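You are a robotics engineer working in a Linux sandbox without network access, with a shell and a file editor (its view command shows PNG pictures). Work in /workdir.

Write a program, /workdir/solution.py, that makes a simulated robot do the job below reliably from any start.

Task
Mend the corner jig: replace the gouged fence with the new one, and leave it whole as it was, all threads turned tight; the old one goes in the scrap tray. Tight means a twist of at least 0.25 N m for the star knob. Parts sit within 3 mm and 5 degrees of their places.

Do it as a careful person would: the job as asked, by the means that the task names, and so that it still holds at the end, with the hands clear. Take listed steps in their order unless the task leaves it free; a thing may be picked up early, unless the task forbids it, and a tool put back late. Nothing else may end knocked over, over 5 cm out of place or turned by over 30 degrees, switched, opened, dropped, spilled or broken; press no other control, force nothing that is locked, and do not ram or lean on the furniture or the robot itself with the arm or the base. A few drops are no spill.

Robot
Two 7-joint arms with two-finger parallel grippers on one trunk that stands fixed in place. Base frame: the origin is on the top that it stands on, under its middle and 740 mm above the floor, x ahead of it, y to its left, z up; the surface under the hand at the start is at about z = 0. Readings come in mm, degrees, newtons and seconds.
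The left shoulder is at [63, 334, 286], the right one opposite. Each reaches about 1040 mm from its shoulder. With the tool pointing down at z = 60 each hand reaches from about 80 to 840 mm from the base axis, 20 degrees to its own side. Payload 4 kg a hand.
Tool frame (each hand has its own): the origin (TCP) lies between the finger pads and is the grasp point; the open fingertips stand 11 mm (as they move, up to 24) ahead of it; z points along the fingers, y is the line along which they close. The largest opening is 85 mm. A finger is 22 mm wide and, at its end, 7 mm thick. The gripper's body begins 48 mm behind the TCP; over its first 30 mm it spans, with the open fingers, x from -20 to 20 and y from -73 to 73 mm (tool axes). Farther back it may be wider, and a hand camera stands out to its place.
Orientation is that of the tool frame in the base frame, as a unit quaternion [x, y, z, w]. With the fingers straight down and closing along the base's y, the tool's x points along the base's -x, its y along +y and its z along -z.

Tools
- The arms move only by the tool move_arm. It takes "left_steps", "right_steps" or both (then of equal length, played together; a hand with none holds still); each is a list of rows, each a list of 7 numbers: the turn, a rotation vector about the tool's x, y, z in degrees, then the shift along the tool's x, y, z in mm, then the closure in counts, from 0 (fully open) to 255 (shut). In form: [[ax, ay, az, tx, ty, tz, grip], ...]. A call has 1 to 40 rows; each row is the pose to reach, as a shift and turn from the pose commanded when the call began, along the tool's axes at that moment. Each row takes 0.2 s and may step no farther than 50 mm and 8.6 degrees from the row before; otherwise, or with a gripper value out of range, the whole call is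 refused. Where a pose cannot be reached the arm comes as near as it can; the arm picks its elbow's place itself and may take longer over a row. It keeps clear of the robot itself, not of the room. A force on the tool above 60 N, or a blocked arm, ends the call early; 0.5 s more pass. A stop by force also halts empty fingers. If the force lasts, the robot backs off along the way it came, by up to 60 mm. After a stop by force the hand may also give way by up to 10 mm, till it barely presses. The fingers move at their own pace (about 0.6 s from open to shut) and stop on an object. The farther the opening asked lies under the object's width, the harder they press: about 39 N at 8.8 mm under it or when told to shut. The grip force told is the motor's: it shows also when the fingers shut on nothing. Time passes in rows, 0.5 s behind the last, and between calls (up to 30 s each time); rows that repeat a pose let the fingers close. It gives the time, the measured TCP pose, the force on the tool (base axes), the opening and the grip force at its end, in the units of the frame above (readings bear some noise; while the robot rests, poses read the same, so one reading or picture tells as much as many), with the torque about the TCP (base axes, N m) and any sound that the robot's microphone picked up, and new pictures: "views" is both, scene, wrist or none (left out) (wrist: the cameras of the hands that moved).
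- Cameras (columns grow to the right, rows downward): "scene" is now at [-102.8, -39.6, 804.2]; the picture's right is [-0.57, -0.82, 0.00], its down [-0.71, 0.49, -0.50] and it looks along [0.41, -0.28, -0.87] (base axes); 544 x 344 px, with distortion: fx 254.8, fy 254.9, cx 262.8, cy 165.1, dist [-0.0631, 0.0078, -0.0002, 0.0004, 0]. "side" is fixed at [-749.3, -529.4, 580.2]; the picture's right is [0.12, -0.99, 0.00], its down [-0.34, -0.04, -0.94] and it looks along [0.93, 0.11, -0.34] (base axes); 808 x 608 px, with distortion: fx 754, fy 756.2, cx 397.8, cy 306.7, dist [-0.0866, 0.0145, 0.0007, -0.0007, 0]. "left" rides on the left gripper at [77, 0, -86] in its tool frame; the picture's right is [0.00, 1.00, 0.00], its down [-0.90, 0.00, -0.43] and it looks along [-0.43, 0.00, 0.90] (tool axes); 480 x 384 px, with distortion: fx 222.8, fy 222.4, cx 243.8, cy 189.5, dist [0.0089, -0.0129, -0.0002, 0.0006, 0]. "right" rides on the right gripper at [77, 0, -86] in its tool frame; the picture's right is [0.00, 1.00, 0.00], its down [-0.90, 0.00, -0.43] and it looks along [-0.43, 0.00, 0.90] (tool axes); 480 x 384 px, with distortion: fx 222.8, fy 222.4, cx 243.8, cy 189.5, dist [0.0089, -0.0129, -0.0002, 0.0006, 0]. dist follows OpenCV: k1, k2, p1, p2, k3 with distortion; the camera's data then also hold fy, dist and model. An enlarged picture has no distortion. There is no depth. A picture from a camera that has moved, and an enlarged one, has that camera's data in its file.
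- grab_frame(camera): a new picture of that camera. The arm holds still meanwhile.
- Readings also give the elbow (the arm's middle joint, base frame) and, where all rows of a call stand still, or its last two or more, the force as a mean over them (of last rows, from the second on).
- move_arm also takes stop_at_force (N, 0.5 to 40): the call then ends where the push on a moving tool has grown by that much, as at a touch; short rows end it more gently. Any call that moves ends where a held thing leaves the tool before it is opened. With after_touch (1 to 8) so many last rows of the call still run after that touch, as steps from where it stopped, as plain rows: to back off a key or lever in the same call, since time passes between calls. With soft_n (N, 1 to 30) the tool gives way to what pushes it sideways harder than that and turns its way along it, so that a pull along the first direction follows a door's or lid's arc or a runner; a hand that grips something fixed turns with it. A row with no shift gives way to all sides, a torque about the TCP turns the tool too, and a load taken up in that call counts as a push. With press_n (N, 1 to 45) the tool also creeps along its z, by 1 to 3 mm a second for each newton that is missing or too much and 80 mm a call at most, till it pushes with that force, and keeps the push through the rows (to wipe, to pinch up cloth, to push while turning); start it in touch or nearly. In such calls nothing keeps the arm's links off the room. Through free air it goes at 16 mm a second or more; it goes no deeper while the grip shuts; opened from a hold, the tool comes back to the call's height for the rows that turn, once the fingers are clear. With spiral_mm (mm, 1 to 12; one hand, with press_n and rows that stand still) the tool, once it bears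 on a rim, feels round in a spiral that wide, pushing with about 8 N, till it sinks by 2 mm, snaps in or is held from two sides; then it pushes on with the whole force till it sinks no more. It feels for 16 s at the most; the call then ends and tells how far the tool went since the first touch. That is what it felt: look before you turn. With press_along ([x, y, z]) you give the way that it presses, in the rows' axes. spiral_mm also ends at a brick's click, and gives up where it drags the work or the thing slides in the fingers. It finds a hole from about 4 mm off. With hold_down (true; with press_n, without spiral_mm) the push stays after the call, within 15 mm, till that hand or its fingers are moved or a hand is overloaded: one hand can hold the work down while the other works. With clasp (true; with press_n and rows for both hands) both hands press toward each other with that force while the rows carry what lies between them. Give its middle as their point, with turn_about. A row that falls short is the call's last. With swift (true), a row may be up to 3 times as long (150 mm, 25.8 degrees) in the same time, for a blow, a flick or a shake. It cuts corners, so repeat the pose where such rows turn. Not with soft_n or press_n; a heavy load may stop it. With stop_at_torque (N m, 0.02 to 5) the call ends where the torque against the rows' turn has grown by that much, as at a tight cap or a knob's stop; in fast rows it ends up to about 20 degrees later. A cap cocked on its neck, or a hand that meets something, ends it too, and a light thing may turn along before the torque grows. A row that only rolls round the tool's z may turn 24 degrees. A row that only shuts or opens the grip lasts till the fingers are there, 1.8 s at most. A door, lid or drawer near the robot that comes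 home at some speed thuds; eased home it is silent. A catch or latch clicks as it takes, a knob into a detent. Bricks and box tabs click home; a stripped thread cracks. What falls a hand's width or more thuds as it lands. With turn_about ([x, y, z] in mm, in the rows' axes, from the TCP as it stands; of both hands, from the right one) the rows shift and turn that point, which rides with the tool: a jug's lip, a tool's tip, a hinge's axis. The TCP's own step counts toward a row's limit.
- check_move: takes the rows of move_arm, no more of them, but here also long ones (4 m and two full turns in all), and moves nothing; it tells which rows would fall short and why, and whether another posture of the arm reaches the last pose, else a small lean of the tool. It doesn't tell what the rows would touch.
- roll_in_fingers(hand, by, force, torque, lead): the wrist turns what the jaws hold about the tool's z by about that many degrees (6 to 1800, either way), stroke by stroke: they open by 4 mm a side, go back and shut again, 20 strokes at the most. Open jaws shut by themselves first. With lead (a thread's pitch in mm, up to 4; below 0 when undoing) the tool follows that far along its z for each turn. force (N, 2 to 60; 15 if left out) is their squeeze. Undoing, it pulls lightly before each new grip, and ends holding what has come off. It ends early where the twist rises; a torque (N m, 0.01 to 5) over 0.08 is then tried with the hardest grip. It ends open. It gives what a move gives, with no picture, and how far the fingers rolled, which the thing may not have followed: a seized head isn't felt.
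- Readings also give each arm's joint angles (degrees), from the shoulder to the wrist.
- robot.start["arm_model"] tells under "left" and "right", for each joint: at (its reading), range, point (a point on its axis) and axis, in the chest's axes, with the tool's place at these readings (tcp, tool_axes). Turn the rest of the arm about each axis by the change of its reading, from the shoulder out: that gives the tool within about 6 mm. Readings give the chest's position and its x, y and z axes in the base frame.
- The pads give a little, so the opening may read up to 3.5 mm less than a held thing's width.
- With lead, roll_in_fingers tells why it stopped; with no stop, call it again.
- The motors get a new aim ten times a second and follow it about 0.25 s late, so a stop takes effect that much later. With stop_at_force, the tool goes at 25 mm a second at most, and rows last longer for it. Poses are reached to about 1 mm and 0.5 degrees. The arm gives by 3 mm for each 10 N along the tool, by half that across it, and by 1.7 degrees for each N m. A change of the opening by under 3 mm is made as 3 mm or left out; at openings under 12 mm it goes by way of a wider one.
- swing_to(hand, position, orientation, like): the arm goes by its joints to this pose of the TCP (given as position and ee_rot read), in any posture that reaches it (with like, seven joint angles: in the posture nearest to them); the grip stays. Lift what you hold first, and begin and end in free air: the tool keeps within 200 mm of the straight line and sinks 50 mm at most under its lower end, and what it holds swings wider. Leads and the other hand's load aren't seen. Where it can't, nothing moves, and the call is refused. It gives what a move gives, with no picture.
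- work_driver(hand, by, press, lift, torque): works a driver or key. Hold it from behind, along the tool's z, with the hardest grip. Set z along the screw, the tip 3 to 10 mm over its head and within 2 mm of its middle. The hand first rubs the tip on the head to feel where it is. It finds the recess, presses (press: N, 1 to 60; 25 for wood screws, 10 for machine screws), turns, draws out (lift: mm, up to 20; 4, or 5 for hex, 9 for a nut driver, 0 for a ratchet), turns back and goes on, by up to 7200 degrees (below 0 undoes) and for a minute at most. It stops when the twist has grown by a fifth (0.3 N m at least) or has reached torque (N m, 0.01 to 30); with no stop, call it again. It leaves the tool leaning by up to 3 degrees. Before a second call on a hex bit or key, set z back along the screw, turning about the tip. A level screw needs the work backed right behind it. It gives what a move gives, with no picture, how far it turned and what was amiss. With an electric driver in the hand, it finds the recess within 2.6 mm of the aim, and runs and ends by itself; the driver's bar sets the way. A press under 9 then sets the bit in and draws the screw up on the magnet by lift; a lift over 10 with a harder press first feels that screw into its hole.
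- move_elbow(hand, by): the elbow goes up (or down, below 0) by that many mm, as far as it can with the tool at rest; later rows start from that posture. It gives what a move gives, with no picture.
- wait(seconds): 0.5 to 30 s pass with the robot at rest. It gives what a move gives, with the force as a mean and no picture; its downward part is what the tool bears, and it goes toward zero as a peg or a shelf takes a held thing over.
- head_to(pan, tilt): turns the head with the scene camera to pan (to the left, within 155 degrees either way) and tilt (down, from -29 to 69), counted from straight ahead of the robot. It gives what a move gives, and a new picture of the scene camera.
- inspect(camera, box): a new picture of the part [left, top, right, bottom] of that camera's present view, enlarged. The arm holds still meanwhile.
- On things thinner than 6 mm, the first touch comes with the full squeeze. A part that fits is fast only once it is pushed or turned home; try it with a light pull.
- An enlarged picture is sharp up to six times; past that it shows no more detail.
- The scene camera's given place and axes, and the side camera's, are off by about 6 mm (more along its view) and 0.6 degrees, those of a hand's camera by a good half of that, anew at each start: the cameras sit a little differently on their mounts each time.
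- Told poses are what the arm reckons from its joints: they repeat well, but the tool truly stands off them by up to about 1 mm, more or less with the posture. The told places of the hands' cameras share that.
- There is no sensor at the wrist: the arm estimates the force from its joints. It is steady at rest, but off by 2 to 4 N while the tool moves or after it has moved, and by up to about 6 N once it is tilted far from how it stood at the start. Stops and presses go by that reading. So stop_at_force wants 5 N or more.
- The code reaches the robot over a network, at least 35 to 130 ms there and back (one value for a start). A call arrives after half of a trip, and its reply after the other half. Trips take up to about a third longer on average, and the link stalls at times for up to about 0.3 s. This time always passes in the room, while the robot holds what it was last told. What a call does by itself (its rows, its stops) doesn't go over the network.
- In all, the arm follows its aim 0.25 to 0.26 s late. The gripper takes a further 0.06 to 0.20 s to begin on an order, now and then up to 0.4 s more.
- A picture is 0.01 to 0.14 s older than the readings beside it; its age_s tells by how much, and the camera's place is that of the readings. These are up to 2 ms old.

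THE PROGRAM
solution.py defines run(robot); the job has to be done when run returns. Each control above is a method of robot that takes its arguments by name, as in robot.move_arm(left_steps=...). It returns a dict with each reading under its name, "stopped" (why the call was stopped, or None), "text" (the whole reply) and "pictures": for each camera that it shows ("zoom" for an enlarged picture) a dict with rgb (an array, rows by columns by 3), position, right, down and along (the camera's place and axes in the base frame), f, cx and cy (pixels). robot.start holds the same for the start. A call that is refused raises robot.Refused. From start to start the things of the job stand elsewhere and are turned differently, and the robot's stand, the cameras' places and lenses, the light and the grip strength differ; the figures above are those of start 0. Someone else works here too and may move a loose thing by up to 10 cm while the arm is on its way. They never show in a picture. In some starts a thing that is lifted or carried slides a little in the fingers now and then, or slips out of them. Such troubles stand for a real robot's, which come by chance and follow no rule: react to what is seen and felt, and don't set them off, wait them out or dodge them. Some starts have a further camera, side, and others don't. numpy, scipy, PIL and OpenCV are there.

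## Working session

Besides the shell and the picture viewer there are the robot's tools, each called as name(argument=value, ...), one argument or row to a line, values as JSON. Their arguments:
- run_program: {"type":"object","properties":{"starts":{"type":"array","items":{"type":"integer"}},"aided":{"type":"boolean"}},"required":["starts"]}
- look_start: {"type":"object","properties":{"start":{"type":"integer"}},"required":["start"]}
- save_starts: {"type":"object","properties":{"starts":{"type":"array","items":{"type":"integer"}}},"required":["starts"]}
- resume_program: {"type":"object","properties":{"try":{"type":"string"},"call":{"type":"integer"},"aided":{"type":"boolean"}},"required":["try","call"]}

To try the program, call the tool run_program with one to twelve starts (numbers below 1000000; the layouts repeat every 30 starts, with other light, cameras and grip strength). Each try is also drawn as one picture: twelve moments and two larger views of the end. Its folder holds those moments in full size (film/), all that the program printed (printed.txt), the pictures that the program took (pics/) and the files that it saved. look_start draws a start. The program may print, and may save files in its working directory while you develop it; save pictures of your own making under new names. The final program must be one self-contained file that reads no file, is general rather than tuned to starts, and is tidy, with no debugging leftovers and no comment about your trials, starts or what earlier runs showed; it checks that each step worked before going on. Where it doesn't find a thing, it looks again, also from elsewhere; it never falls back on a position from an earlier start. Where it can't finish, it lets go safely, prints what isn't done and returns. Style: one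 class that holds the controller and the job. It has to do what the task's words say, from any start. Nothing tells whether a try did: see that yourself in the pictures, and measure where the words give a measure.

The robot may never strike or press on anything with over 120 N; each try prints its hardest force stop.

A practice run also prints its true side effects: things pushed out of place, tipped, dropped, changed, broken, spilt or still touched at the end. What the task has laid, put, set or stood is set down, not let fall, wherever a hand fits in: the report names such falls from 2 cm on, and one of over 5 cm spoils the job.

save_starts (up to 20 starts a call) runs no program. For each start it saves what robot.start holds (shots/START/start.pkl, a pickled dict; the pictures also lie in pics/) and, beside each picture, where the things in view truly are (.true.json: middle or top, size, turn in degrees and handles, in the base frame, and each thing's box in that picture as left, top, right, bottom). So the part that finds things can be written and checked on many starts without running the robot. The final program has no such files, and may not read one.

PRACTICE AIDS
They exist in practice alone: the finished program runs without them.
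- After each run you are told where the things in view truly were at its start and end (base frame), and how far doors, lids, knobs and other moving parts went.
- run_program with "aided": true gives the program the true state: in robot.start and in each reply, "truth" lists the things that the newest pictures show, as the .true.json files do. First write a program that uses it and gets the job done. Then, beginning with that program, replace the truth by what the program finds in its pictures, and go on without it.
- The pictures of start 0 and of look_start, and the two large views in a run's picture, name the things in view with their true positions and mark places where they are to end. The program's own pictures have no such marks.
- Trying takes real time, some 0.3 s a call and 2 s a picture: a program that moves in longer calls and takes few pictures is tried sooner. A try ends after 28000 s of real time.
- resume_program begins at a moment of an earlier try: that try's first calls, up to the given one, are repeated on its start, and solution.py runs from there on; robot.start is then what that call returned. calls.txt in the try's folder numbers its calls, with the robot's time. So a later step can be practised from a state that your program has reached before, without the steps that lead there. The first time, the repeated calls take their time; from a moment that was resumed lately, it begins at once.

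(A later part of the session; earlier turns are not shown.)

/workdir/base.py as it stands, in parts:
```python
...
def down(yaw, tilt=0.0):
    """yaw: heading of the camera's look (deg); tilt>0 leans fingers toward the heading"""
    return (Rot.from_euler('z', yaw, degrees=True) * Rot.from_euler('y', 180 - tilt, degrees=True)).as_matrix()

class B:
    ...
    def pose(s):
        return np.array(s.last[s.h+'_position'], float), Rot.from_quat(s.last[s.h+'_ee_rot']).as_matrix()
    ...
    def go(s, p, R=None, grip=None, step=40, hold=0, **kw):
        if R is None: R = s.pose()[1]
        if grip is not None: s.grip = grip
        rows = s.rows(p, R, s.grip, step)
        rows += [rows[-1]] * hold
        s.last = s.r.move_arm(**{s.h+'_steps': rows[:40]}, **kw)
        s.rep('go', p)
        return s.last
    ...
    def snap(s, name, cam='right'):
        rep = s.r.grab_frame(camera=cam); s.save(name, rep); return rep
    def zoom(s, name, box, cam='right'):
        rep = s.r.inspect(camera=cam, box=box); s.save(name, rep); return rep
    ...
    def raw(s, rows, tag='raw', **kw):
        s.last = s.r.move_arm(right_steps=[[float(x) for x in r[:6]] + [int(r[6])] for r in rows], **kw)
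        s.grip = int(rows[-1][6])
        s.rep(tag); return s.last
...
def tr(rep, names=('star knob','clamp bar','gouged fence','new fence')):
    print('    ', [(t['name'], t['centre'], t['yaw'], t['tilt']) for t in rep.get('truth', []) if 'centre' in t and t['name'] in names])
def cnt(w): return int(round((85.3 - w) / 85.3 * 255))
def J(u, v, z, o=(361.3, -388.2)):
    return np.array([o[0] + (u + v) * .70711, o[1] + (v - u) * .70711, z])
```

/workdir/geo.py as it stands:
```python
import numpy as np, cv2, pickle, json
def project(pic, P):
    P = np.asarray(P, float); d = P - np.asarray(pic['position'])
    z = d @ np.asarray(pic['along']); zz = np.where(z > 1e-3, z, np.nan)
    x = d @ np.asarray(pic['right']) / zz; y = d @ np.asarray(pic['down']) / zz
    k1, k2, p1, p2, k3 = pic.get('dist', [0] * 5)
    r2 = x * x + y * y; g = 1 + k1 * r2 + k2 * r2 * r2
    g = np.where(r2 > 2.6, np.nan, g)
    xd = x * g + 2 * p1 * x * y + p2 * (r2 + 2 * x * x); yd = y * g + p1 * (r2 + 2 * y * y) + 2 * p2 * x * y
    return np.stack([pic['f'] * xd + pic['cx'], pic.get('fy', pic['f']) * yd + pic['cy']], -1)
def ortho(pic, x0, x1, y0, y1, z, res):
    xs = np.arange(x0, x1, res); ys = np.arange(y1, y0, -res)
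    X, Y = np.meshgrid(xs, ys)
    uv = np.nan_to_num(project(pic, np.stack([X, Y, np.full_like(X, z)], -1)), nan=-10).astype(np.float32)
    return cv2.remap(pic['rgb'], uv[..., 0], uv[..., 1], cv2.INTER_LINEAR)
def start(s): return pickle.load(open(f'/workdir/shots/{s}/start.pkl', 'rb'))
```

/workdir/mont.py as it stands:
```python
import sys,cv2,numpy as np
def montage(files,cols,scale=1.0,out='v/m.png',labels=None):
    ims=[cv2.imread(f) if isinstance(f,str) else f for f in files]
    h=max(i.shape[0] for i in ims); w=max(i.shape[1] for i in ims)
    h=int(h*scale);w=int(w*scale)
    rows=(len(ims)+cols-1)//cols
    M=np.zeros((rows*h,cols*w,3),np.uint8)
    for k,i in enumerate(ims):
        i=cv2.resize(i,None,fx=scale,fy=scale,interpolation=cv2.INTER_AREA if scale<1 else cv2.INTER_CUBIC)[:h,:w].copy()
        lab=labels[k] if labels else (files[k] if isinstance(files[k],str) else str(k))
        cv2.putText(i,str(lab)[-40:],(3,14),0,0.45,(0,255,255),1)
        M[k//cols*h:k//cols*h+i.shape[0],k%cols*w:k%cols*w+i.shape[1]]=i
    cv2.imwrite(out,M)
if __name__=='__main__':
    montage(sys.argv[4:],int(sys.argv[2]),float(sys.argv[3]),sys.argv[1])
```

run_program(
  starts=[0],
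  aided=true,
)

```text
start 0: the program ran to its end; ended at 260 s after 157 calls; force stops 0; side effects: none; picture: runs/005_start0/film.png
truly, at the start (base frame, mm): new fence middle [188.0, -196.0, 9.0], turned 3.0 degrees; clamp bar middle [356.0, -367.0, 40.0], turned -45.0 degrees; star knob middle [434.0, -379.0, 59.0], turned -45.0 degrees; star knob middle [278.0, -347.0, 59.0], turned -45.0 degrees; gouged fence middle [358.0, -381.0, 26.0], turned -45.0 degrees; scrap tray top [573.0, -572.0, 4.0], turned -45.0 degrees; jig plate middle [361.0, -388.0, 26.0], turned -45.0 degrees; scrap tray middle [573.0, -572.0, 18.0], turned -45.0 degrees; jig leaflet middle [641.0, -261.0, 133.0], turned -29.0 degrees
truly, at the end (base frame, mm): new fence middle [188.0, -196.0, 9.0], turned 3.0 degrees; clamp bar middle [355.0, -367.0, 40.0], turned -45.0 degrees; star knob middle [362.0, -586.0, 14.0], turned -135.0 degrees; star knob middle [418.0, -642.0, 14.0], turned -14.0 degrees; gouged fence middle [357.0, -381.0, 26.0], turned -45.0 degrees; scrap tray top [573.0, -572.0, 4.0], turned -45.0 degrees; scrap tray middle [573.0, -572.0, 18.0], turned -45.0 degrees; jig plate middle [361.0, -388.0, 26.0], turned -45.0 degrees; jig leaflet middle [641.0, -261.0, 133.0], turned -29.0 degrees
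143.7, 66.9, 58.6, 57.1] None
     []
back | t 242.0 [277.8, -347.8, 82.5] F [-1.6, -0.7, 0.2] T [0.21, -0.25, -0.11] w 52.1 0.2 J [-8.1, 16.4, -3.5, 145.0, 2.6, 18.6, -103.0] None
shut | t 243.3 [277.3, -347.5, 82.5] F [-1.9, -0.3, 0.7] T [0.21, -0.25, -0.1] w 34.9 38.8 J [-8.0, 16.3, -3.5, 145.0, 2.6, 18.7, -103.0] None
turn | t 247.1 [277.6, -348.1, 83.1] F [-4.7, -2.1, 1.0] T [0.17, -0.26, -0.03] w 34.9 38.7 J [-58.2, 51.6, -87.0, 143.5, 66.8, 58.5, 57.9] None
pull | t 248.2 [278.0, -347.6, 85.5] F [-1.6, -1.7, -0.2] T [0.26, -0.3, 0.0] w 34.9 38.7 J [-58.6, 51.3, -87.6, 143.3, 66.1, 58.6, 58.0] None
     [('star knob', [362.0, -586.0, 14.0], -135.0, 0), ('star knob', [278.0, -347.0, 68.0], 76.0, 0)]
go [ 278.  -347.6  115. ] | t 249.2 [277.5, -347.0, 115.5] F [-1.1, 0.3, 0.8] T [-0.07, -0.24, 0.02] w 34.9 38.7 J [-63.0, 48.6, -94.6, 140.6, 58.1, 61.7, 63.9] None
go [ 277.9 -347.2  115. ] | t 252.1 [278.2, -347.6, 114.3] F [-0.7, -1.1, 0.8] T [0.22, -0.06, -0.06] w 34.9 39.2 J [-61.3, 27.4, -74.0, 140.7, 43.9, 40.0, -2.3] None
go [ 417.9 -642.8  114.3] | t 254.6 [417.3, -643.1, 113.5] F [-0.2, -0.9, 0.1] T [0.09, -0.07, -0.13] w 34.9 38.7 J [-76.9, 53.2, -64.7, 95.2, 51.8, 66.8, 43.5] None
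go [ 417.9 -642.8   41. ] | t 255.9 [417.5, -642.2, 41.1] F [-0.2, -0.8, 0.4] T [0.14, -0.1, -0.06] w 34.9 38.5 J [-74.5, 59.0, -59.0, 98.5, 58.6, 59.2, 38.9] None
go [ 417.9 -642.8   28. ] | t 257.7 [417.8, -643.0, 32.0] F [-0.9, -1.1, 1.7] T [0.32, -0.11, -0.1] w 34.9 38.7 J [-74.0, 59.7, -57.9, 98.5, 59.3, 58.2, 38.5] stopped in row 5 (right hand): the force on the tool changed by as much as was asked; the commanded pose now lies on the row's line, as far along as the tool got
     [('new fence', [188.0, -196.0, 9.0], 3.0, 0), ('clamp bar', [355.0, -367.0, 40.0], -45.0, 0), ('star knob', [362.0, -586.0, 14.0], -135.0, 0), ('star knob', [418.0, -642.0, 14.0], -14.0, 0), ('gouged fence', [357.0, -381.0, 26.0], -45.0, 0)]
open | t 259.1 [417.8, -643.0, 31.9] F [-0.7, -1.1, 1.2] T [0.32, -0.12, -0.09] w 58.0 0.0 J [-74.0, 59.7, -57.9, 98.5, 59.3, 58.2, 38.5] None
go [ 417.8 -643.   101.9] | t 260.0 [417.4, -642.9, 102.3] F [-0.9, -0.7, 0.4] T [0.16, -0.18, -0.13] w 58.0 0.1 J [-76.5, 53.4, -63.3, 96.4, 52.7, 64.5, 42.7] None
     [('new fence', [188.0, -196.0, 9.0], 3.0, 0), ('clamp bar', [355.0, -367.0, 40.0], -45.0, 0), ('star knob', [362.0, -586.0, 14.0], -135.0, 0), ('star knob', [418.0, -642.0, 14.0], -14.0, 0), ('gouged fence', [357.0, -381.0, 26.0], -45.0, 0)]
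```

```bash
cd /workdir; R=$(ls -d runs/* | tail -1); echo $R; cut -c1-175 $R/printed.txt | sed 's/, / /g' | head -105
```

```text
runs/005_start0
go [ 400 -420  260] | t 1.8 [399.9 -419.6 260.4] F [-1.1 0.4 0.4] T [-0.08 -0.27 0.07] w 85.3 0.0 J [18.9 9.8 39.9 106.8 -6.9 65.6 -111.5] None
elbow | t 2.6 [400.2 -419.9 260.2] F [-1.1 0.4 0.3] T [-0.09 -0.26 0.06] w 85.3 0.0 J [18.9 9.9 39.9 106.7 -7.0 65.7 -111.6] None
go [ 389.6 -359.9  170. ] | t 3.8 [388.7 -359.7 169.5] F [-1.0 -0.3 0.3] T [0.17 -0.3 -0.11] w 85.3 0.1 J [23.8 15.2 35.6 120.2 -11.6 47.9 -116.4] None
   err [ 0.88 -0.22  0.5 ] [ 0.26 -0.02  0.08]
   err [-0.42  0.38  0.  ] [ 0.   -0.    0.08]
   err [-0.02 -0.62  0.2 ] [-0.3   0.12 -0.28]
go [ 333.  -359.9  170. ] | t 9.1 [333.2 -359.7 169.8] F [-1.9 -1.3 0.4] T [0.3 -0.39 -0.1] w 85.3 0.1 J [11.3 7.3 20.0 128.5 -3.8 44.8 -33.5] None
   err [-0.18 -0.22  0.2 ] [-0.15 -0.06 -0.23]
   err [-0.08 -0.02  0.3 ] [-0.19 -0.17 -0.08]
   err [ 0.02  0.18 -0.1 ] [ 0.13  0.32 -0.08]
go [ 333.  -416.5  170. ] | t 14.4 [332.9 -416.3 170.2] F [-1.7 0.0 1.0] T [0.14 -0.21 -0.03] w 85.3 0.1 J [-7.4 8.9 11.8 126.1 -2.5 45.7 65.6] None
   err [ 0.12 -0.18 -0.2 ] [-0.14 -0.55  0.23]
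   err [ 0.12 -0.08  0.  ] [ 0.26 -0.02  0.33]
   err [0.32 0.22 0.2 ] [-0.19  0.17 -0.18]
go [ 389.6 -416.5  170. ] | t 19.3 [389.9 -416.3 170.0] F [-1.5 -0.3 -0.3] T [0.12 -0.24 -0.06] w 85.3 0.0 J [-15.0 15.0 0.1 117.5 -0.3 47.4 135.3] None
   err [-0.32 -0.18  0.  ] [-0.2   0.11 -0.1 ]
   err [-0.02 -0.28  0.1 ] [-0.14  0.21  0.1 ]
   err [-0.02  0.72  0.3 ] [ 0.3  -0.17  0.1 ]
go [ 333.  -416.5  100. ] | t 24.2 [331.9 -416.4 99.2] F [-0.6 -0.6 1.1] T [0.14 -0.14 -0.03] w 85.3 0.1 J [-6.3 18.9 14.9 132.8 -10.4 29.6 74.7] None
   err [ 1.12 -0.08  0.8 ] [-0.42 -0.18 -0.18]
   err [-0.68 -0.18 -0.7 ] [-0.13  0.32  0.23]
   err [-0.18  0.22  0.6 ] [ 0.26 -0.02 -0.28]
go [ 325.9 -381.1  100. ] | t 29.5 [326.1 -381.0 100.1] F [-1.0 -1.2 -0.3] T [0.27 -0.28 -0.04] w 85.3 0.1 J [20.6 19.8 40.4 136.1 -25.9 31.2 -4.2] None
   err [-0.16 -0.13 -0.1 ] [-0.42  0.18 -0.08]
   err [-0.06 -0.13 -0.1 ] [-0.04 -0.11 -0.33]
   err [ 0.04 -0.13  0.  ] [ 0.02 -0.26  0.18]
go [ 434.1 -379.   130. ] | t 33.1 [434.2 -379.4 131.0] F [-1.1 -0.3 -0.6] T [0.08 -0.18 -0.13] w 85.3 0.2 J [23.6 26.9 42.8 116.0 -25.3 46.0 -10.8] None
go [ 434.1 -379.   130. ] | t 35.2 [433.8 -379.0 130.2] F [-1.4 -0.8 0.9] T [0.15 -0.17 -0.01] w 85.3 0.0 J [34.0 32.7 59.5 116.2 -36.3 51.6 -59.9] None
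go [ 434.3 -379.2  128. ] | t 36.5 [434.9 -379.7 127.3] F [-1.3 -0.4 1.0] T [0.06 -0.21 0.08] w 56.5 0.1 J [33.0 33.3 58.8 115.7 -36.5 52.0 -59.0] None
   err [-0.56  0.48  0.7 ] [-0.04 -0.32 -0.21]
   err [ 0.74 -0.22 -0.5 ] [ 0.09  0.07 -0.21]
   err [-0.46 -0.22  0.9 ] [ 0.25  0.05 -0.21]
go [ 434.3 -379.2   78. ] | t 40.0 [433.6 -379.3 78.1] F [-0.6 1.1 0.6] T [-0.12 -0.22 -0.05] w 56.5 0.1 J [28.4 38.2 52.5 118.7 -43.6 45.4 -53.9] None
   err [ 0.74  0.08 -0.1 ] [-0.15 -0.55  0.21]
   err [ 0.34 -0.32 -0.3 ] [-0.21  0.27 -0.3 ]
   err [-0.66  0.28 -0.5 ] [0.25 0.05 0.27]
shut | t 43.6 [434.6 -378.9 78.0] F [-2.0 1.4 3.2] T [-0.41 -0.62 -0.19] w 34.9 39.3 J [28.6 38.0 52.3 119.0 -43.8 44.5 -53.4] None
small | t 44.5 [434.6 -378.9 78.0] F [-1.1 4.9 3.4] T [-0.4 -0.31 -0.08] w 34.9 39.2 J [28.3 37.9 51.9 118.9 -43.6 44.5 -52.3] None
small | t 45.2 [434.6 -379.0 78.0] F [1.7 1.4 -0.9] T [-0.13 0.05 0.07] w 34.4 38.6 J [28.0 37.7 51.5 119.0 -43.3 44.2 -51.2] None
small | t 46.0 [434.6 -379.0 78.0] F [-1.8 -0.6 2.9] T [-0.04 -0.35 0.02] w 34.4 38.9 J [27.7 37.5 51.0 119.0 -42.9 44.0 -49.7] None
small | t 46.7 [434.6 -379.0 78.0] F [-2.0 1.3 2.2] T [-0.41 -0.36 0.11] w 34.4 38.9 J [27.3 37.3 50.6 119.0 -42.7 43.8 -48.5] None
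small | t 47.4 [434.6 -379.0 78.0] F [-1.0 -0.7 0.8] T [0.48 -0.17 -0.05] w 34.4 38.4 J [27.1 37.2 50.1 119.0 -42.4 43.6 -47.4] None
small | t 48.2 [434.6 -379.0 78.0] F [-0.2 -1.6 0.6] T [0.36 -0.23 -0.01] w 34.4 39.3 J [26.9 37.0 49.8 119.0 -42.1 43.4 -46.3] None
turn | t 51.6 [434.4 -379.2 78.6] F [-1.6 1.1 3.6] T [-0.21 -0.17 -0.17] w 34.4 38.8 J [-47.6 47.2 -62.0 116.3 54.9 52.3 90.0] None
pull | t 52.8 [434.4 -379.2 78.6] F [0.2 -0.4 -5.3] T [0.09 -0.13 -0.18] w 34.4 39.1 J [-47.6 47.2 -61.9 116.4 54.9 52.3 90.0] None
     [('star knob' [434.0 -379.0 60.0] -165.0 0) ('star knob' [278.0 -347.0 59.0] -45.0 0)]
back | t 57.3 [434.2 -378.7 78.5] F [-1.8 -0.5 1.1] T [0.09 -0.29 0.16] w 52.1 0.1 J [33.0 41.9 60.9 119.3 -50.1 49.7 -47.1] None
shut | t 58.6 [434.8 -379.0 78.4] F [-1.1 -0.4 1.7] T [-0.01 -0.22 0.15] w 34.4 38.9 J [32.9 41.8 60.7 119.2 -50.1 49.6 -47.1] None
turn | t 62.0 [434.2 -378.8 79.0] F [-0.7 0.0 0.7] T [0.0 -0.27 -0.1] w 34.4 38.6 J [-50.7 53.5 -70.7 116.2 61.4 60.0 83.9] None
pull | t 63.1 [434.2 -378.8 79.0] F [-0.3 -0.6 -4.7] T [0.08 -0.38 -0.1] w 34.4 39.0 J [-50.6 53.4 -70.6 116.2 61.3 59.9 83.8] None
     []
back | t 68.0 [434.1 -378.7 79.2] F [0.3 -1.0 0.4] T [0.24 -0.11 -0.16] w 52.1 0.0 J [35.8 45.0 66.6 119.5 -54.0 53.6 -43.1] None
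shut | t 69.3 [434.5 -379.2 79.3] F [0.8 -0.6 0.8] T [0.13 -0.08 -0.22] w 34.4 39.0 J [35.4 45.1 66.4 119.1 -53.7 54.0 -43.4] None
turn | t 72.7 [433.8 -378.9 80.0] F [-2.5 -0.4 3.6] T [-0.02 -0.52 -0.09] w 34.4 39.2 J [-50.0 51.2 -68.1 116.3 59.2 57.3 86.2] None
pull | t 73.8 [433.8 -378.9 80.0] F [-1.0 -0.6 -6.0] T [0.1 -0.54 -0.1] w 34.4 38.7 J [-50.0 51.1 -68.0 116.3 59.1 57.2 86.0] None
     []
back | t 78.4 [433.9 -378.9 79.9] F [-2.0 -1.0 0.5] T [0.12 -0.35 -0.04] w 52.1 0.1 J [35.1 43.9 64.8 119.2 -52.3 52.3 -44.9] None
shut | t 79.8 [434.8 -379.4 79.8] F [0.6 -1.3 0.7] T [0.07 -0.34 -0.05] w 34.4 39.0 J [35.0 43.9 64.7 119.2 -52.2 52.3 -45.0] None
turn | t 83.3 [433.9 -378.8 80.7] F [-1.9 -1.2 4.1] T [0.11 -0.35 -0.11] w 34.4 39.0 J [-49.2 49.5 -65.8 116.2 57.2 55.5 87.8] None
pull | t 84.4 [433.9 -378.8 80.8] F [-0.6 -0.7 -4.4] T [0.09 -0.38 -0.03] w 34.4 38.5 J [-49.2 49.4 -65.8 116.1 57.1 55.4 87.9] None
     []
back | t 88.8 [434.6 -379.1 80.8] F [-2.0 -1.1 1.2] T [0.18 -0.56 -0.1] w 52.1 0.0 J [36.9 46.6 69.2 119.2 -55.1 55.9 -42.4] None
shut | t 90.1 [434.6 -379.4 80.6] F [-1.5 -0.6 1.9] T [0.14 -0.57 -0.1] w 34.4 38.6 J [36.8 46.5 69.0 119.2 -55.0 55.7 -42.2] None
turn | t 93.4 [433.9 -379.3 81.0] F [-1.6 -1.0 0.2] T [0.36 -0.18 -0.03] w 34.4 38.6 J [-49.9 50.7 -67.6 116.1 58.4 57.0 86.9] None
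pull | t 94.6 [433.9 -379.3 81.0] F [0.0 -1.5 -6.1] T [0.36 -0.21 -0.02] w 34.4 38.9 J [-49.9 50.6 -67.5 116.1 58.3 56.9 86.8] None
     []
back | t 99.2 [434.6 -379.0 82.0] F [-1.4 -0.9 0.3] T [0.32 -0.24 -0.04] w 52.1 0.0 J [35.6 44.3 66.1 119.1 -52.8 53.5 -44.5] None
shut | t 100.5 [434.6 -379.4 81.1] F [0.1 -1.1 0.5] T [0.31 -0.17 -0.05] w 34.4 39.0 J [35.4 44.3 65.8 119.1 -52.7 53.2 -44.1] None
turn | t 103.9 [434.1 -379.2 81.7] F [-1.0 -0.5 0.3] T [0.11 -0.14 -0.07] w 34.4 38.9 J [-50.0 50.8 -67.9 116.1 58.5 57.2 86.4] None
pull | t 105.1 [434.1 -379.2 81.7] F [0.3 -0.5 -5.7] T [0.12 -0.18 -0.05] w 34.4 39.1 J [-50.0 50.7 -67.8 116.1 58.5 57.2 86.4] None
     []
back | t 109.9 [433.8 -378.5 82.0] F [-0.6 -0.5 0.1] T [0.08 -0.19 -0.05] w 52.1 0.1 J [36.7 46.0 68.6 119.2 -54.4 55.5 -42.7] None
shut | t 111.0 [434.3 -378.8 82.1] F [1.3 -1.3 0.5] T [0.13 -0.2 -0.01] w 34.4 38.9 J [36.7 45.9 68.6 119.1 -54.4 55.4 -42.7] None
turn | t 114.3 [434.1 -379.2 82.6] F [-1.3 -1.3 2.7] T [0.34 -0.35 -0.02] w 34.4 38.4 J [-49.6 49.6 -66.5 116.1 57.3 56.0 87.7] None
pull | t 115.5 [434.1 -379.2 82.7] F [0.0 -1.4 -5.9] T [0.35 -0.36 0.01] w 34.4 38.6 J [-49.5 49.5 -66.4 116.1 57.2 56.0 87.6] None
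     []
back | t 120.1 [433.8 -378.7 83.1] F [-1.1 0.7 0.3] T [0.02 -0.13 -0.08] w 52.1 0.1 J [36.2 44.8 67.1 119.1 -53.0 54.2 -44.1] None
shut | t 121.9 [434.5 -379.2 83.0] F [1.5 -1.2 0.5] T [0.01 -0.07 -0.09] w 34.4 38.8 J [36.1 44.8 67.0 119.0 -52.9 54.1 -44.2] None
turn | t 125.3 [434.2 -379.1 83.5] F [-2.5 -0.5 2.9] T [0.22 -0.14 -0.04] w 34.4 38.8 J [-50.6 51.8 -69.6 115.9 59.2 58.8 85.7] None
pull | t 126.4 [434.1 -378.8 85.6] F [-1.2 -0.1 0.1] T [0.2 -0.21 -0.08] w 34.4 38.8 J [-50.6 51.5 -69.7 115.8 58.8 59.0 86.0] None
     [('star knob' [435.0 -379.0 67.0] 75.0 0) ('star knob' [278.0 -347.0 59.0] -45.0 0)]
back | t 131.6 [433.7 -379.5 83.0] F [-0.5 -1.2 0.4] T [0.27 -0.14 -0.11] w 52.1 0.0 J [36.5 45.3 68.2 119.3 -54.1 54.9 -42.8] None
shut | t 132.9 [434.2 -379.4 83.5] F [-0.7 -1.2 0.6] T [0.2 -0.17 -0.18] w 34.9 38.6 J [36.4 45.5 68.2 118.8 -53.5 55.5 -43.5] None
turn | t 136.3 [434.1 -379.4 83.3] F [-1.2 -0.5 1.1] T [0.06 -0.24 0.01] w 34.9 38.3 J [-50.9 52.1 -69.9 116.0 59.4 58.9 85.6] None
pull | t 137.4 [434.1 -379.0 86.5] F [-1.4 0.0 0.6] T [0.11 -0.22 -0.11] w 34.9 39.0 J [-50.9 51.7 -70.2 115.8 58.9 59.2 85.8] None
     [('star knob' [434.0 -379.0 69.0] -44.0 0) ('star knob' [278.0 -347.0 59.0] -45.0 0)]
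go [ 434.1 -379.   115. ] | t 138.4 [434.0 -378.8 115.0] F [-1.0 -0.1 0.7] T [0.08 -0.26 -0.08] w 34.9 38.9 J [-52.6 49.1 -73.4 114.0 54.7 62.2 88.7] None
go [ 434.1 -379.   115. ] | t 141.4 [433.9 -379.3 115.0] F [-1.1 -1.2 1.5] T [0.1 -0.3 -0.02] w 34.9 39.2 J [-43.5 35.9 -52.2 114.3 38.3 48.7 14.9] None
go [ 361.3 -586.2  115. ] | t 143.1 [361.9 -587.0 114.5] F [-1.0 -1.4 -1.3] T [0.24 -0.06 -0.03] w 34.9 38.6 J [-76.6 39.1 -54.2 110.9 40.8 51.7 46.5] None
go [ 361.3 -586.2   41. ] | t 144.4 [361.2 -584.7 40.5] F [-0.5 -1.2 0.5] T [0.15 -0.14 -0.05] w 34.9 38.5 J [-70.7 45.5 -44.9 114.9 49.7 40.9 39.3] None
go [ 361.3 -586.2   28. ] | t 146.1 [361.4 -585.9 32.0] F [-1.0 -1.1 0.9] T [0.22 -0.14 -0.09] w 34.9 38.8 J [-69.9 46.3 -43.5 115.0 50.7 39.7 38.2] stopped in row
     [('new fence' [188.0 -196.0 9.0] 3.0 0) ('clamp bar' [356.0 -367.0 40.0] -45.0 0) ('star knob' [362.0 -586.0 14.0] -135.0 0) ('star knob' [278.0 -347.
open | t 147.7 [361.3 -586.1 31.9] F [-1.0 -1.0 0.8] T [0.15 -0.16 -0.11] w 58.0 0.0 J [-69.4 46.2 -43.1 115.0 50.9 39.7 37.6] None
go [ 361.3 -586.1  101.9] | t 148.7 [361.4 -587.0 102.5] F [-1.7 -1.0 0.4] T [0.29 -0.44 -0.2] w 58.0 0.1 J [-75.0 39.5 -51.5 111.6 40.9 49.4 46.6] None
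     [('new fence' [188.0 -196.0 9.0] 3.0 0) ('clamp bar' [356.0 -367.0 40.0] -45.0 0) ('star knob' [362.0 -586.0 14.0] -135.0 0) ('star knob' [278.0 -347.
go [ 277.9 -347.2  130. ] | t 151.6 [277.7 -347.0 130.3] F [-0.8 -0.6 -0.8] T [0.02 -0.22 0.06] w 58.0 0.0 J [-38.9 9.5 -38.2 139.6 10.9 33.5 -53.3] None
go [ 277.9 -347.2  130. ] | t 153.8 [278.4 -346.9 130.2] F [-1.4 -0.8 0.0] T [0.07 -0.27 -0.09] w 58.0 0.1 J [-28.4 7.8 -25.0 140.0 5.0 32.7 -105.5] None
go [ 277.9 -347.2  128. ] | t 155.0 [278.5 -346.6 127.5] F [-1.1 -1.4 0.4] T [0.2 -0.23 -0.05] w 55.2 0.1 J [-30.0 9.0 -28.3 139.9 8.1 32.6 -109.7] None
   err [-0.64 -0.59  0.5 ] [ 0.14 -0.18 -0.21]
   err [-0.04  0.61 -0.7 ] [ 0.14 -0.18  0.27]
   err [0.66 0.01 0.6 ] [-0.3   0.2  -0.21]
go [ 277.9 -347.2   78. ] | t 158.5 [278.3 -347.2 77.5] F [-1.6 -0.8 0.7] T [0.06 -0.21 -0.06] w 55.2 0.0 J [-20.4 18.9 -19.3 144.7 20.0 18.6 -121.9] None
   err [-0.44  0.01  0.5 ] [ 0.07 -0.09 -0.05]
   err [-0.74  0.41 -0.8 ] [-0.21  0.27 -0.05]
   err [ 0.46 -0.59  0.1 ] [ 0.16 -0.02 -0.05]
```

```bash
cd /workdir
cat base.py > solution.py; cat >> solution.py <<'E'

def err(b, p, R):
    p0, R0 = b.pose()
    print('   err', (np.array(p) - p0).round(2), Rot.from_matrix(R @ R0.T).as_rotvec(degrees=True).round(2))
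def views(b, tag, lst):
    for i, (yaw, u, v, z, box) in enumerate(lst):
        b.go(J(u, v, z), down(yaw))
        b.snap(tag + '%d' % i)
        for j, bx in enumerate(box): b.zoom(tag + 'z%d_%d' % (i, j), bx)
def run(robot):
    b = B(robot); b.grip = cnt(58)
    b.rep = lambda *a: None
    b.go(J(0, 20, 130), down(135))
    p, R = b.pose()
    for k in range(4):
        b.raw([[0, 0, 0, 0, 0, 0, b.grip]]); err(b, p, R)
    print('tiny')
    for k in range(6):
        b.raw([[0, 0, 0, 0.05 * (-1) ** k, 0, 0, b.grip]]); err(b, p, R)
    print('updown')
    for k in range(6):
        b.raw([[0, 0, 0, 0, 0, -3, b.grip], [0, 0, 0, 0, 0, 0, b.grip]]); err(b, p, R)
    print('steps')
    for k in range(6):
        b.raw([[0, 0, 0, 0, 0, 1, b.grip]]); err(b, p, R)
    del b.rep
    views(b, 'b', [(135, -30, 20, 120, [[130, 20, 330, 180], [130, 130, 380, 330]]), (45, -20, 70, 120, [[60, 20, 260, 180], [240, 20, 440, 180]])])
    b.go(J(-35, 58, 100), down(135), grip=cnt(44))
    b.go(J(-35, 58, 61), down(135), step=15)
    b.raw([[0, 0, 0, 0, 0, 0, 255]] * 2, 'shut', views='wrist'); tr(b.last)
    b.go(J(-35, 58, 95), down(135), step=8, views='wrist'); tr(b.last)
    b.go(J(0, -130, 95), down(135))
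    b.go(J(0, -130, 33), down(135), step=25)
    b.go(J(0, -130, 20), down(135), step=3, stop_at_force=6)
    b.raw([[0, 0, 0, 0, 0, 0, cnt(45)]] * 2, 'open', views='wrist'); tr(b.last)
    b.go(J(0, -130, 110), down(135), views='wrist'); tr(b.last)
    b.zoom('bar0', [160, 30, 320, 160]); b.zoom('bar1', [200, 150, 400, 310])
    views(b, 'f', [(135, -30, 20, 120, [[130, 20, 330, 180], [130, 130, 380, 330]]), (45, -20, 70, 120, [[60, 20, 260, 180], [240, 20, 440, 180]])])
    b.go(J(-35, 50, 100), down(135), grip=cnt(62))
    b.go(J(-35, 50, 45), down(135), step=15)
    b.raw([[0, 0, 0, 0, 0, 0, 255]] * 2, 'shut', views='wrist'); tr(b.last)
    b.go(J(-35, 50, 90), down(135), step=8, views='wrist'); tr(b.last)
    b.zoom('fin', [200, 60, 290, 132])
    b.go(J(254, 67, 90), down(135), views='wrist')
    b.go(J(254, 67, 40), down(135), step=25)
    b.go(J(254, 67, 25), down(135), step=3, stop_at_force=6)
    b.raw([[0, 0, 0, 0, 0, 0, cnt(55)]] * 2, 'open', views='wrist'); tr(b.last)
    b.go(J(254, 67, 120), down(135), views='wrist'); tr(b.last)
    views(b, 'p', [(135, -30, 20, 120, [[130, 20, 330, 180], [130, 130, 380, 330]]), (45, -20, 70, 120, [[60, 20, 260, 180], [240, 20, 440, 180]]), (225, -20, -40, 120, [[60, 20, 260, 180], [240, 20, 440, 180]])])
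    b.go(J(-20, 0, 170), down(225))
    for i, (yaw, x, y) in enumerate([(183, 170, -130), (273, 190, -130)]):
        b.go([x, y, 170], down(yaw)); b.snap('n%d' % i)
        b.zoom('nz%d' % i, [100, 10, 380, 234])
E
```

```text
(no output)
```

resume_program(
  try="runs/005_start0",
  call=157,
  aided=true,
)

```text
start 0: the program ran to its end; ended at 338 s after 79 calls; force stops 0; side effects: none; picture: runs/006_start0/film.png
truly, at the start (base frame, mm): new fence middle [188.0, -196.0, 9.0], turned 3.0 degrees; clamp bar middle [356.0, -367.0, 40.0], turned -45.0 degrees; star knob middle [434.0, -379.0, 59.0], turned -45.0 degrees; star knob middle [278.0, -347.0, 59.0], turned -45.0 degrees; gouged fence middle [358.0, -381.0, 26.0], turned -45.0 degrees; scrap tray top [573.0, -572.0, 4.0], turned -45.0 degrees; jig plate middle [361.0, -388.0, 26.0], turned -45.0 degrees; scrap tray middle [573.0, -572.0, 18.0], turned -45.0 degrees; jig leaflet middle [641.0, -261.0, 133.0], turned -29.0 degrees
truly, at the end (base frame, mm): new fence middle [188.0, -196.0, 9.0], turned 3.0 degrees; clamp bar middle [247.0, -524.0, 5.0], turned -45.0 degrees; star knob middle [362.0, -586.0, 14.0], turned -135.0 degrees; star knob middle [418.0, -642.0, 14.0], turned -14.0 degrees; gouged fence middle [575.0, -573.0, 13.0], turned -45.0 degrees; scrap tray top [573.0, -572.0, 4.0], turned -45.0 degrees; jig plate middle [361.0, -388.0, 26.0], turned -45.0 degrees; jig leaflet middle [641.0, -261.0, 133.0], turned -29.0 degrees
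14.0], -14.0, 0), ('gouged fence', [359.0, -382.0, 70.0], -44.0, 0)]
go [ 588.3 -520.4   90. ] | t 315.1 [586.8, -520.7, 89.3] F [-1.2, -0.6, -0.9] T [0.0, -0.27, -0.06] w 39.9 39.0 J [-41.1, 53.6, -41.8, 77.5, 36.9, 63.0, -51.0] None
go [ 588.3 -520.4   40. ] | t 316.1 [589.4, -519.6, 40.0] F [-1.4, -1.2, 0.1] T [0.13, -0.4, 0.0] w 39.9 39.0 J [-40.3, 57.5, -40.0, 79.8, 40.3, 57.1, -53.6] None
go [ 588.3 -520.4   25. ] | t 317.5 [588.6, -520.4, 36.1] F [-1.9, -0.8, 1.1] T [0.07, -0.23, -0.03] w 39.9 38.4 J [-40.1, 57.6, -39.5, 80.0, 40.5, 56.4, -53.8] stopped in row 4 (right hand): the force on the tool changed by as much as was asked; the commanded pose now lies on the row's line, as far along as the tool got
open | t 319.0 [588.7, -520.4, 36.0] F [-1.4, -1.5, 1.1] T [0.11, -0.3, -0.07] w 55.2 0.0 J [-40.1, 57.9, -39.6, 79.4, 40.1, 57.2, -53.3] None
     [('new fence', [188.0, -196.0, 9.0], 3.0, 0), ('clamp bar', [247.0, -524.0, 5.0], -45.0, 0), ('star knob', [362.0, -586.0, 14.0], -135.0, 0), ('star knob', [418.0, -642.0, 14.0], -14.0, 0), ('gouged fence', [575.0, -573.0, 13.0], -45.0, 0)]
go [ 588.3 -520.4  120. ] | t 320.9 [587.7, -520.5, 119.5] F [0.1, -1.6, 0.0] T [0.25, -0.25, -0.09] w 55.2 0.1 J [-41.4, 51.5, -43.3, 75.8, 35.9, 66.6, -50.2] None
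     [('new fence', [188.0, -196.0, 9.0], 3.0, 0), ('clamp bar', [247.0, -524.0, 5.0], -45.0, 0), ('star knob', [362.0, -586.0, 14.0], -135.0, 0), ('star knob', [418.0, -642.0, 14.0], -14.0, 0), ('gouged fence', [575.0, -573.0, 13.0], -45.0, 0)]
go [ 354.2 -352.8  120. ] | t 323.1 [354.7, -353.1, 119.9] F [-0.8, -1.9, 0.4] T [0.2, -0.29, -0.06] w 55.2 0.0 J [-43.0, 24.5, -49.6, 128.3, 30.4, 39.3, -73.4] None
go [ 396.7 -324.6  120. ] | t 326.2 [396.7, -324.4, 120.0] F [-1.0, -1.1, 0.8] T [0.16, -0.14, -0.05] w 55.2 0.1 J [-17.2, 22.4, -22.8, 121.9, 13.6, 38.0, -149.6] None
go [ 318.9 -402.3  120. ] | t 331.5 [318.3, -402.5, 119.6] F [0.0, -0.4, 1.6] T [0.19, -0.07, -0.08] w 55.2 0.0 J [-70.5, 37.9, -78.2, 132.4, 50.3, 51.1, 3.3] None
go [ 347.2 -374.1  170. ] | t 332.6 [347.3, -373.9, 170.3] F [-0.7, -1.2, 1.0] T [0.11, -0.17, -0.21] w 55.2 0.0 J [-67.3, 34.1, -83.8, 124.0, 40.8, 59.3, 5.9] None
go [ 170 -130  170] | t 335.0 [169.2, -130.4, 170.8] F [-0.2, -1.1, 0.8] T [0.26, -0.16, -0.12] w 55.2 0.1 J [-4.4, 8.5, -70.6, 133.0, 11.5, 45.1, -71.1] None
go [ 190 -130  170] | t 338.1 [190.7, -129.7, 170.1] F [0.1, -0.1, 1.4] T [0.01, 0.0, 0.02] w 55.2 0.0 J [-12.3, 30.0, -92.3, 131.9, 37.3, 55.2, -10.4] None
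```

```bash
cd /workdir; R=$(ls -d runs/* | tail -1); echo $R; cut -c1-150 $R/printed.txt | sed 's/, / /g' | head -48; ls $R/pics/*.png | xargs -n1 basename | tr '\n' ' '
```

```text
runs/006_start0
   err [-0.4  0.2  0.1] [-0.11  0.04 -0.26]
   err [-0.4  0.2  0.1] [-0.11  0.04 -0.26]
   err [-0.4  0.2  0.1] [-0.11  0.04 -0.26]
   err [-0.4  0.2  0.1] [-0.11  0.04 -0.26]
tiny
   err [-0.4  0.2  0.1] [-0.11  0.04 -0.26]
   err [-0.4  0.2  0.1] [-0.11  0.04 -0.26]
   err [-0.4  0.2  0.1] [-0.11  0.04 -0.26]
   err [-0.4  0.2  0.1] [-0.11  0.04 -0.26]
   err [-0.4  0.2  0.1] [-0.11  0.04 -0.26]
   err [-0.4  0.2  0.1] [-0.11  0.04 -0.26]
updown
   err [0.1 0.  0.2] [-0.11  0.04 -0.26]
   err [-0.4  0.1  0.5] [-0.11  0.04 -0.26]
   err [-0.5  0.   0.3] [-0.11  0.04 -0.26]
   err [-0.4  0.   0.7] [-0.11  0.04 -0.26]
   err [-0.1 -0.2  0.6] [-0.11  0.04 -0.26]
   err [-0.3 -0.3  0.3] [-0.11  0.04 -0.26]
steps
   err [-0.5 -0.5  1.4] [-0.11  0.04 -0.26]
   err [-0.7 -0.4  2.8] [-0.11  0.04 -0.26]
   err [-0.5 -0.3  3.8] [-0.11  0.04 -0.26]
   err [-0.6 -0.7  4.6] [-0.11  0.04 -0.26]
   err [-1.2 -0.1  5.6] [-0.11  0.04 -0.26]
   err [-0.6  0.4  6.4] [-0.11  0.04 -0.26]
go [ 354.2 -352.8  120. ] | t 281.4 [353.9 -352.9 120.2] F [-0.4 -1.3 0.0] T [0.03 -0.24 0.03] w 58.0 0.0 J [-41.3 23.4 -46.5 128.2 27.2 38
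go [ 396.7 -324.6  120. ] | t 284.5 [397.9 -324.1 119.8] F [-2.0 -1.1 0.3] T [0.17 -0.25 -0.03] w 58.0 0.0 J [-15.2 22.2 -20.3 121.6 12.0 3
go [ 377.6 -322.4  100. ] | t 287.6 [376.4 -322.9 99.4] F [-0.4 -0.8 0.5] T [0.19 -0.18 0.02] w 44.1 0.1 J [-31.1 28.3 -43.0 126.2 33.0 37.
go [ 377.6 -322.4   61. ] | t 288.8 [378.3 -321.6 61.1] F [-0.1 -0.9 1.1] T [0.11 -0.1 -0.11] w 44.1 0.0 J [-26.2 33.2 -36.9 128.4 40.7 30.
shut | t 290.1 [377.4 -322.2 62.2] F [-1.6 -2.1 0.9] T [0.01 0.14 -0.27] w 23.9 39.2 J [-26.2 33.0 -36.9 128.5 40.5 30.2 -87.4] None
     [('new fence' [188.0 -196.0 9.0] 3.0 0) ('clamp bar' [356.0 -366.0 40.0] -45.0 0) ('star knob' [362.0 -586.0 14.0] -135.0 0) ('
go [ 377.6 -322.4   95. ] | t 291.7 [378.4 -322.4 94.9] F [-0.6 0.3 -1.5] T [-0.05 -0.31 -0.22] w 23.9 38.6 J [-31.2 29.1 -42.8 126.5 33.9 
     [('new fence' [188.0 -196.0 9.0] 3.0 0) ('clamp bar' [357.0 -366.0 73.0] -45.0 0) ('star knob' [362.0 -586.0 14.0] -135.0 0) ('
go [ 269.4 -480.1   95. ] | t 294.0 [269.5 -479.6 95.7] F [-0.2 -1.0 -1.1] T [0.16 -0.22 -0.03] w 23.9 39.3 J [-71.8 24.0 -46.3 136.4 34.9 
go [ 269.4 -480.1   33. ] | t 295.9 [269.0 -480.4 32.9] F [-0.2 -1.8 -0.2] T [0.15 -0.26 -0.02] w 23.9 39.0 J [-55.2 32.5 -26.0 140.4 55.5 
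go [ 269.4 -480.1   20. ] | t 297.4 [268.6 -480.0 26.8] F [-0.7 -1.1 0.5] T [0.01 -0.41 0.02] w 23.9 38.8 J [-52.9 33.2 -22.7 141.0 58.0 14
open | t 298.7 [268.6 -480.0 26.8] F [-0.6 -1.0 0.5] T [0.08 -0.24 0.06] w 45.1 0.1 J [-52.9 33.2 -22.7 141.0 58.0 14.6 -68.6] None
     [('new fence' [188.0 -196.0 9.0] 3.0 0) ('clamp bar' [247.0 -524.0 5.0] -45.0 0) ('star knob' [362.0 -586.0 14.0] -135.0 0) ('s
go [ 269.4 -480.1  110. ] | t 299.9 [269.7 -480.6 109.8] F [0.1 -2.8 1.5] T [0.36 -0.08 -0.14] w 45.1 0.1 J [-77.0 22.8 -51.6 134.9 31.9 34
     [('new fence' [188.0 -196.0 9.0] 3.0 0) ('clamp bar' [247.0 -524.0 5.0] -45.0 0) ('star knob' [362.0 -586.0 14.0] -135.0 0) ('s
go [ 354.2 -352.8  120. ] | t 301.5 [354.5 -353.1 120.4] F [-1.0 -2.4 0.6] T [0.39 -0.24 -0.05] w 45.1 0.1 J [-43.1 24.3 -49.0 128.0 28.9 3
go [ 396.7 -324.6  120. ] | t 304.6 [395.7 -324.9 120.4] F [-0.2 -1.4 1.7] T [0.18 -0.21 -0.05] w 45.1 0.1 J [-16.8 22.2 -22.4 122.1 13.7 3
go [ 371.9 -328.1  100. ] | t 307.7 [372.8 -328.1 99.3] F [-1.5 -0.2 1.3] T [-0.05 -0.21 -0.06] w 62.4 0.1 J [-34.5 29.0 -46.2 126.9 35.2 3
go [ 371.9 -328.1   45. ] | t 309.1 [371.6 -327.5 44.9] F [-1.0 -1.7 0.9] T [0.12 -0.23 0.03] w 62.4 0.1 J [-25.0 35.0 -34.3 130.2 45.5 27.
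shut | t 310.4 [371.2 -328.0 45.4] F [-0.7 -1.5 0.8] T [0.12 -0.21 0.08] w 39.9 38.5 J [-25.0 34.9 -34.1 130.3 45.2 27.0 -91.2] None
     [('new fence' [188.0 -196.0 9.0] 3.0 0) ('clamp bar' [247.0 -524.0 5.0] -45.0 0) ('star knob' [362.0 -586.0 14.0] -135.0 0) ('s
go [ 371.9 -328.1   90. ] | t 312.1 [372.8 -328.5 90.1] F [-0.7 -0.9 -0.5] T [0.09 -0.19 -0.07] w 39.9 38.8 J [-33.1 30.2 -44.5 127.4 36.8 
     [('new fence' [188.0 -196.0 9.0] 3.0 0) ('clamp bar' [247.0 -524.0 5.0] -45.0 0) ('star knob' [362.0 -586.0 14.0] -135.0 0) ('s
190_right.png 216_right.png 217_zoom.png 218_zoom.png 221_right.png 222_zoom.png 223_zoom.png 226_right.png 227_right.png 231_right.png 232_right.png 234_zoom.png 235_zoom.png 237_right.png 238_zoom.png 239_zoom.png 241_right.png 242_zoom.png 243_zoom.png 246_right.png 247_right.png 248_zoom.png 249_right.png 253_right.png 254_right.png 256_right.png 257_zoom.png 258_zoom.png 260_right.png 261_zoom.png 262_zoom.png 264_right.png 265_zoom.png 266_zoom.png 270_right.png 271_zoom.png 273_right.png 274_zoom.png 
```

```bash
cd /workdir; P=runs/006_start0/pics; python3 mont.py v/m1.png 4 1 $P/{216_right,227_right,232_right,234_zoom,237_right,239_zoom,247_right,248_zoom,256_right,257_zoom,258_zoom,271_zoom}.png
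```

```text
(no output)
```

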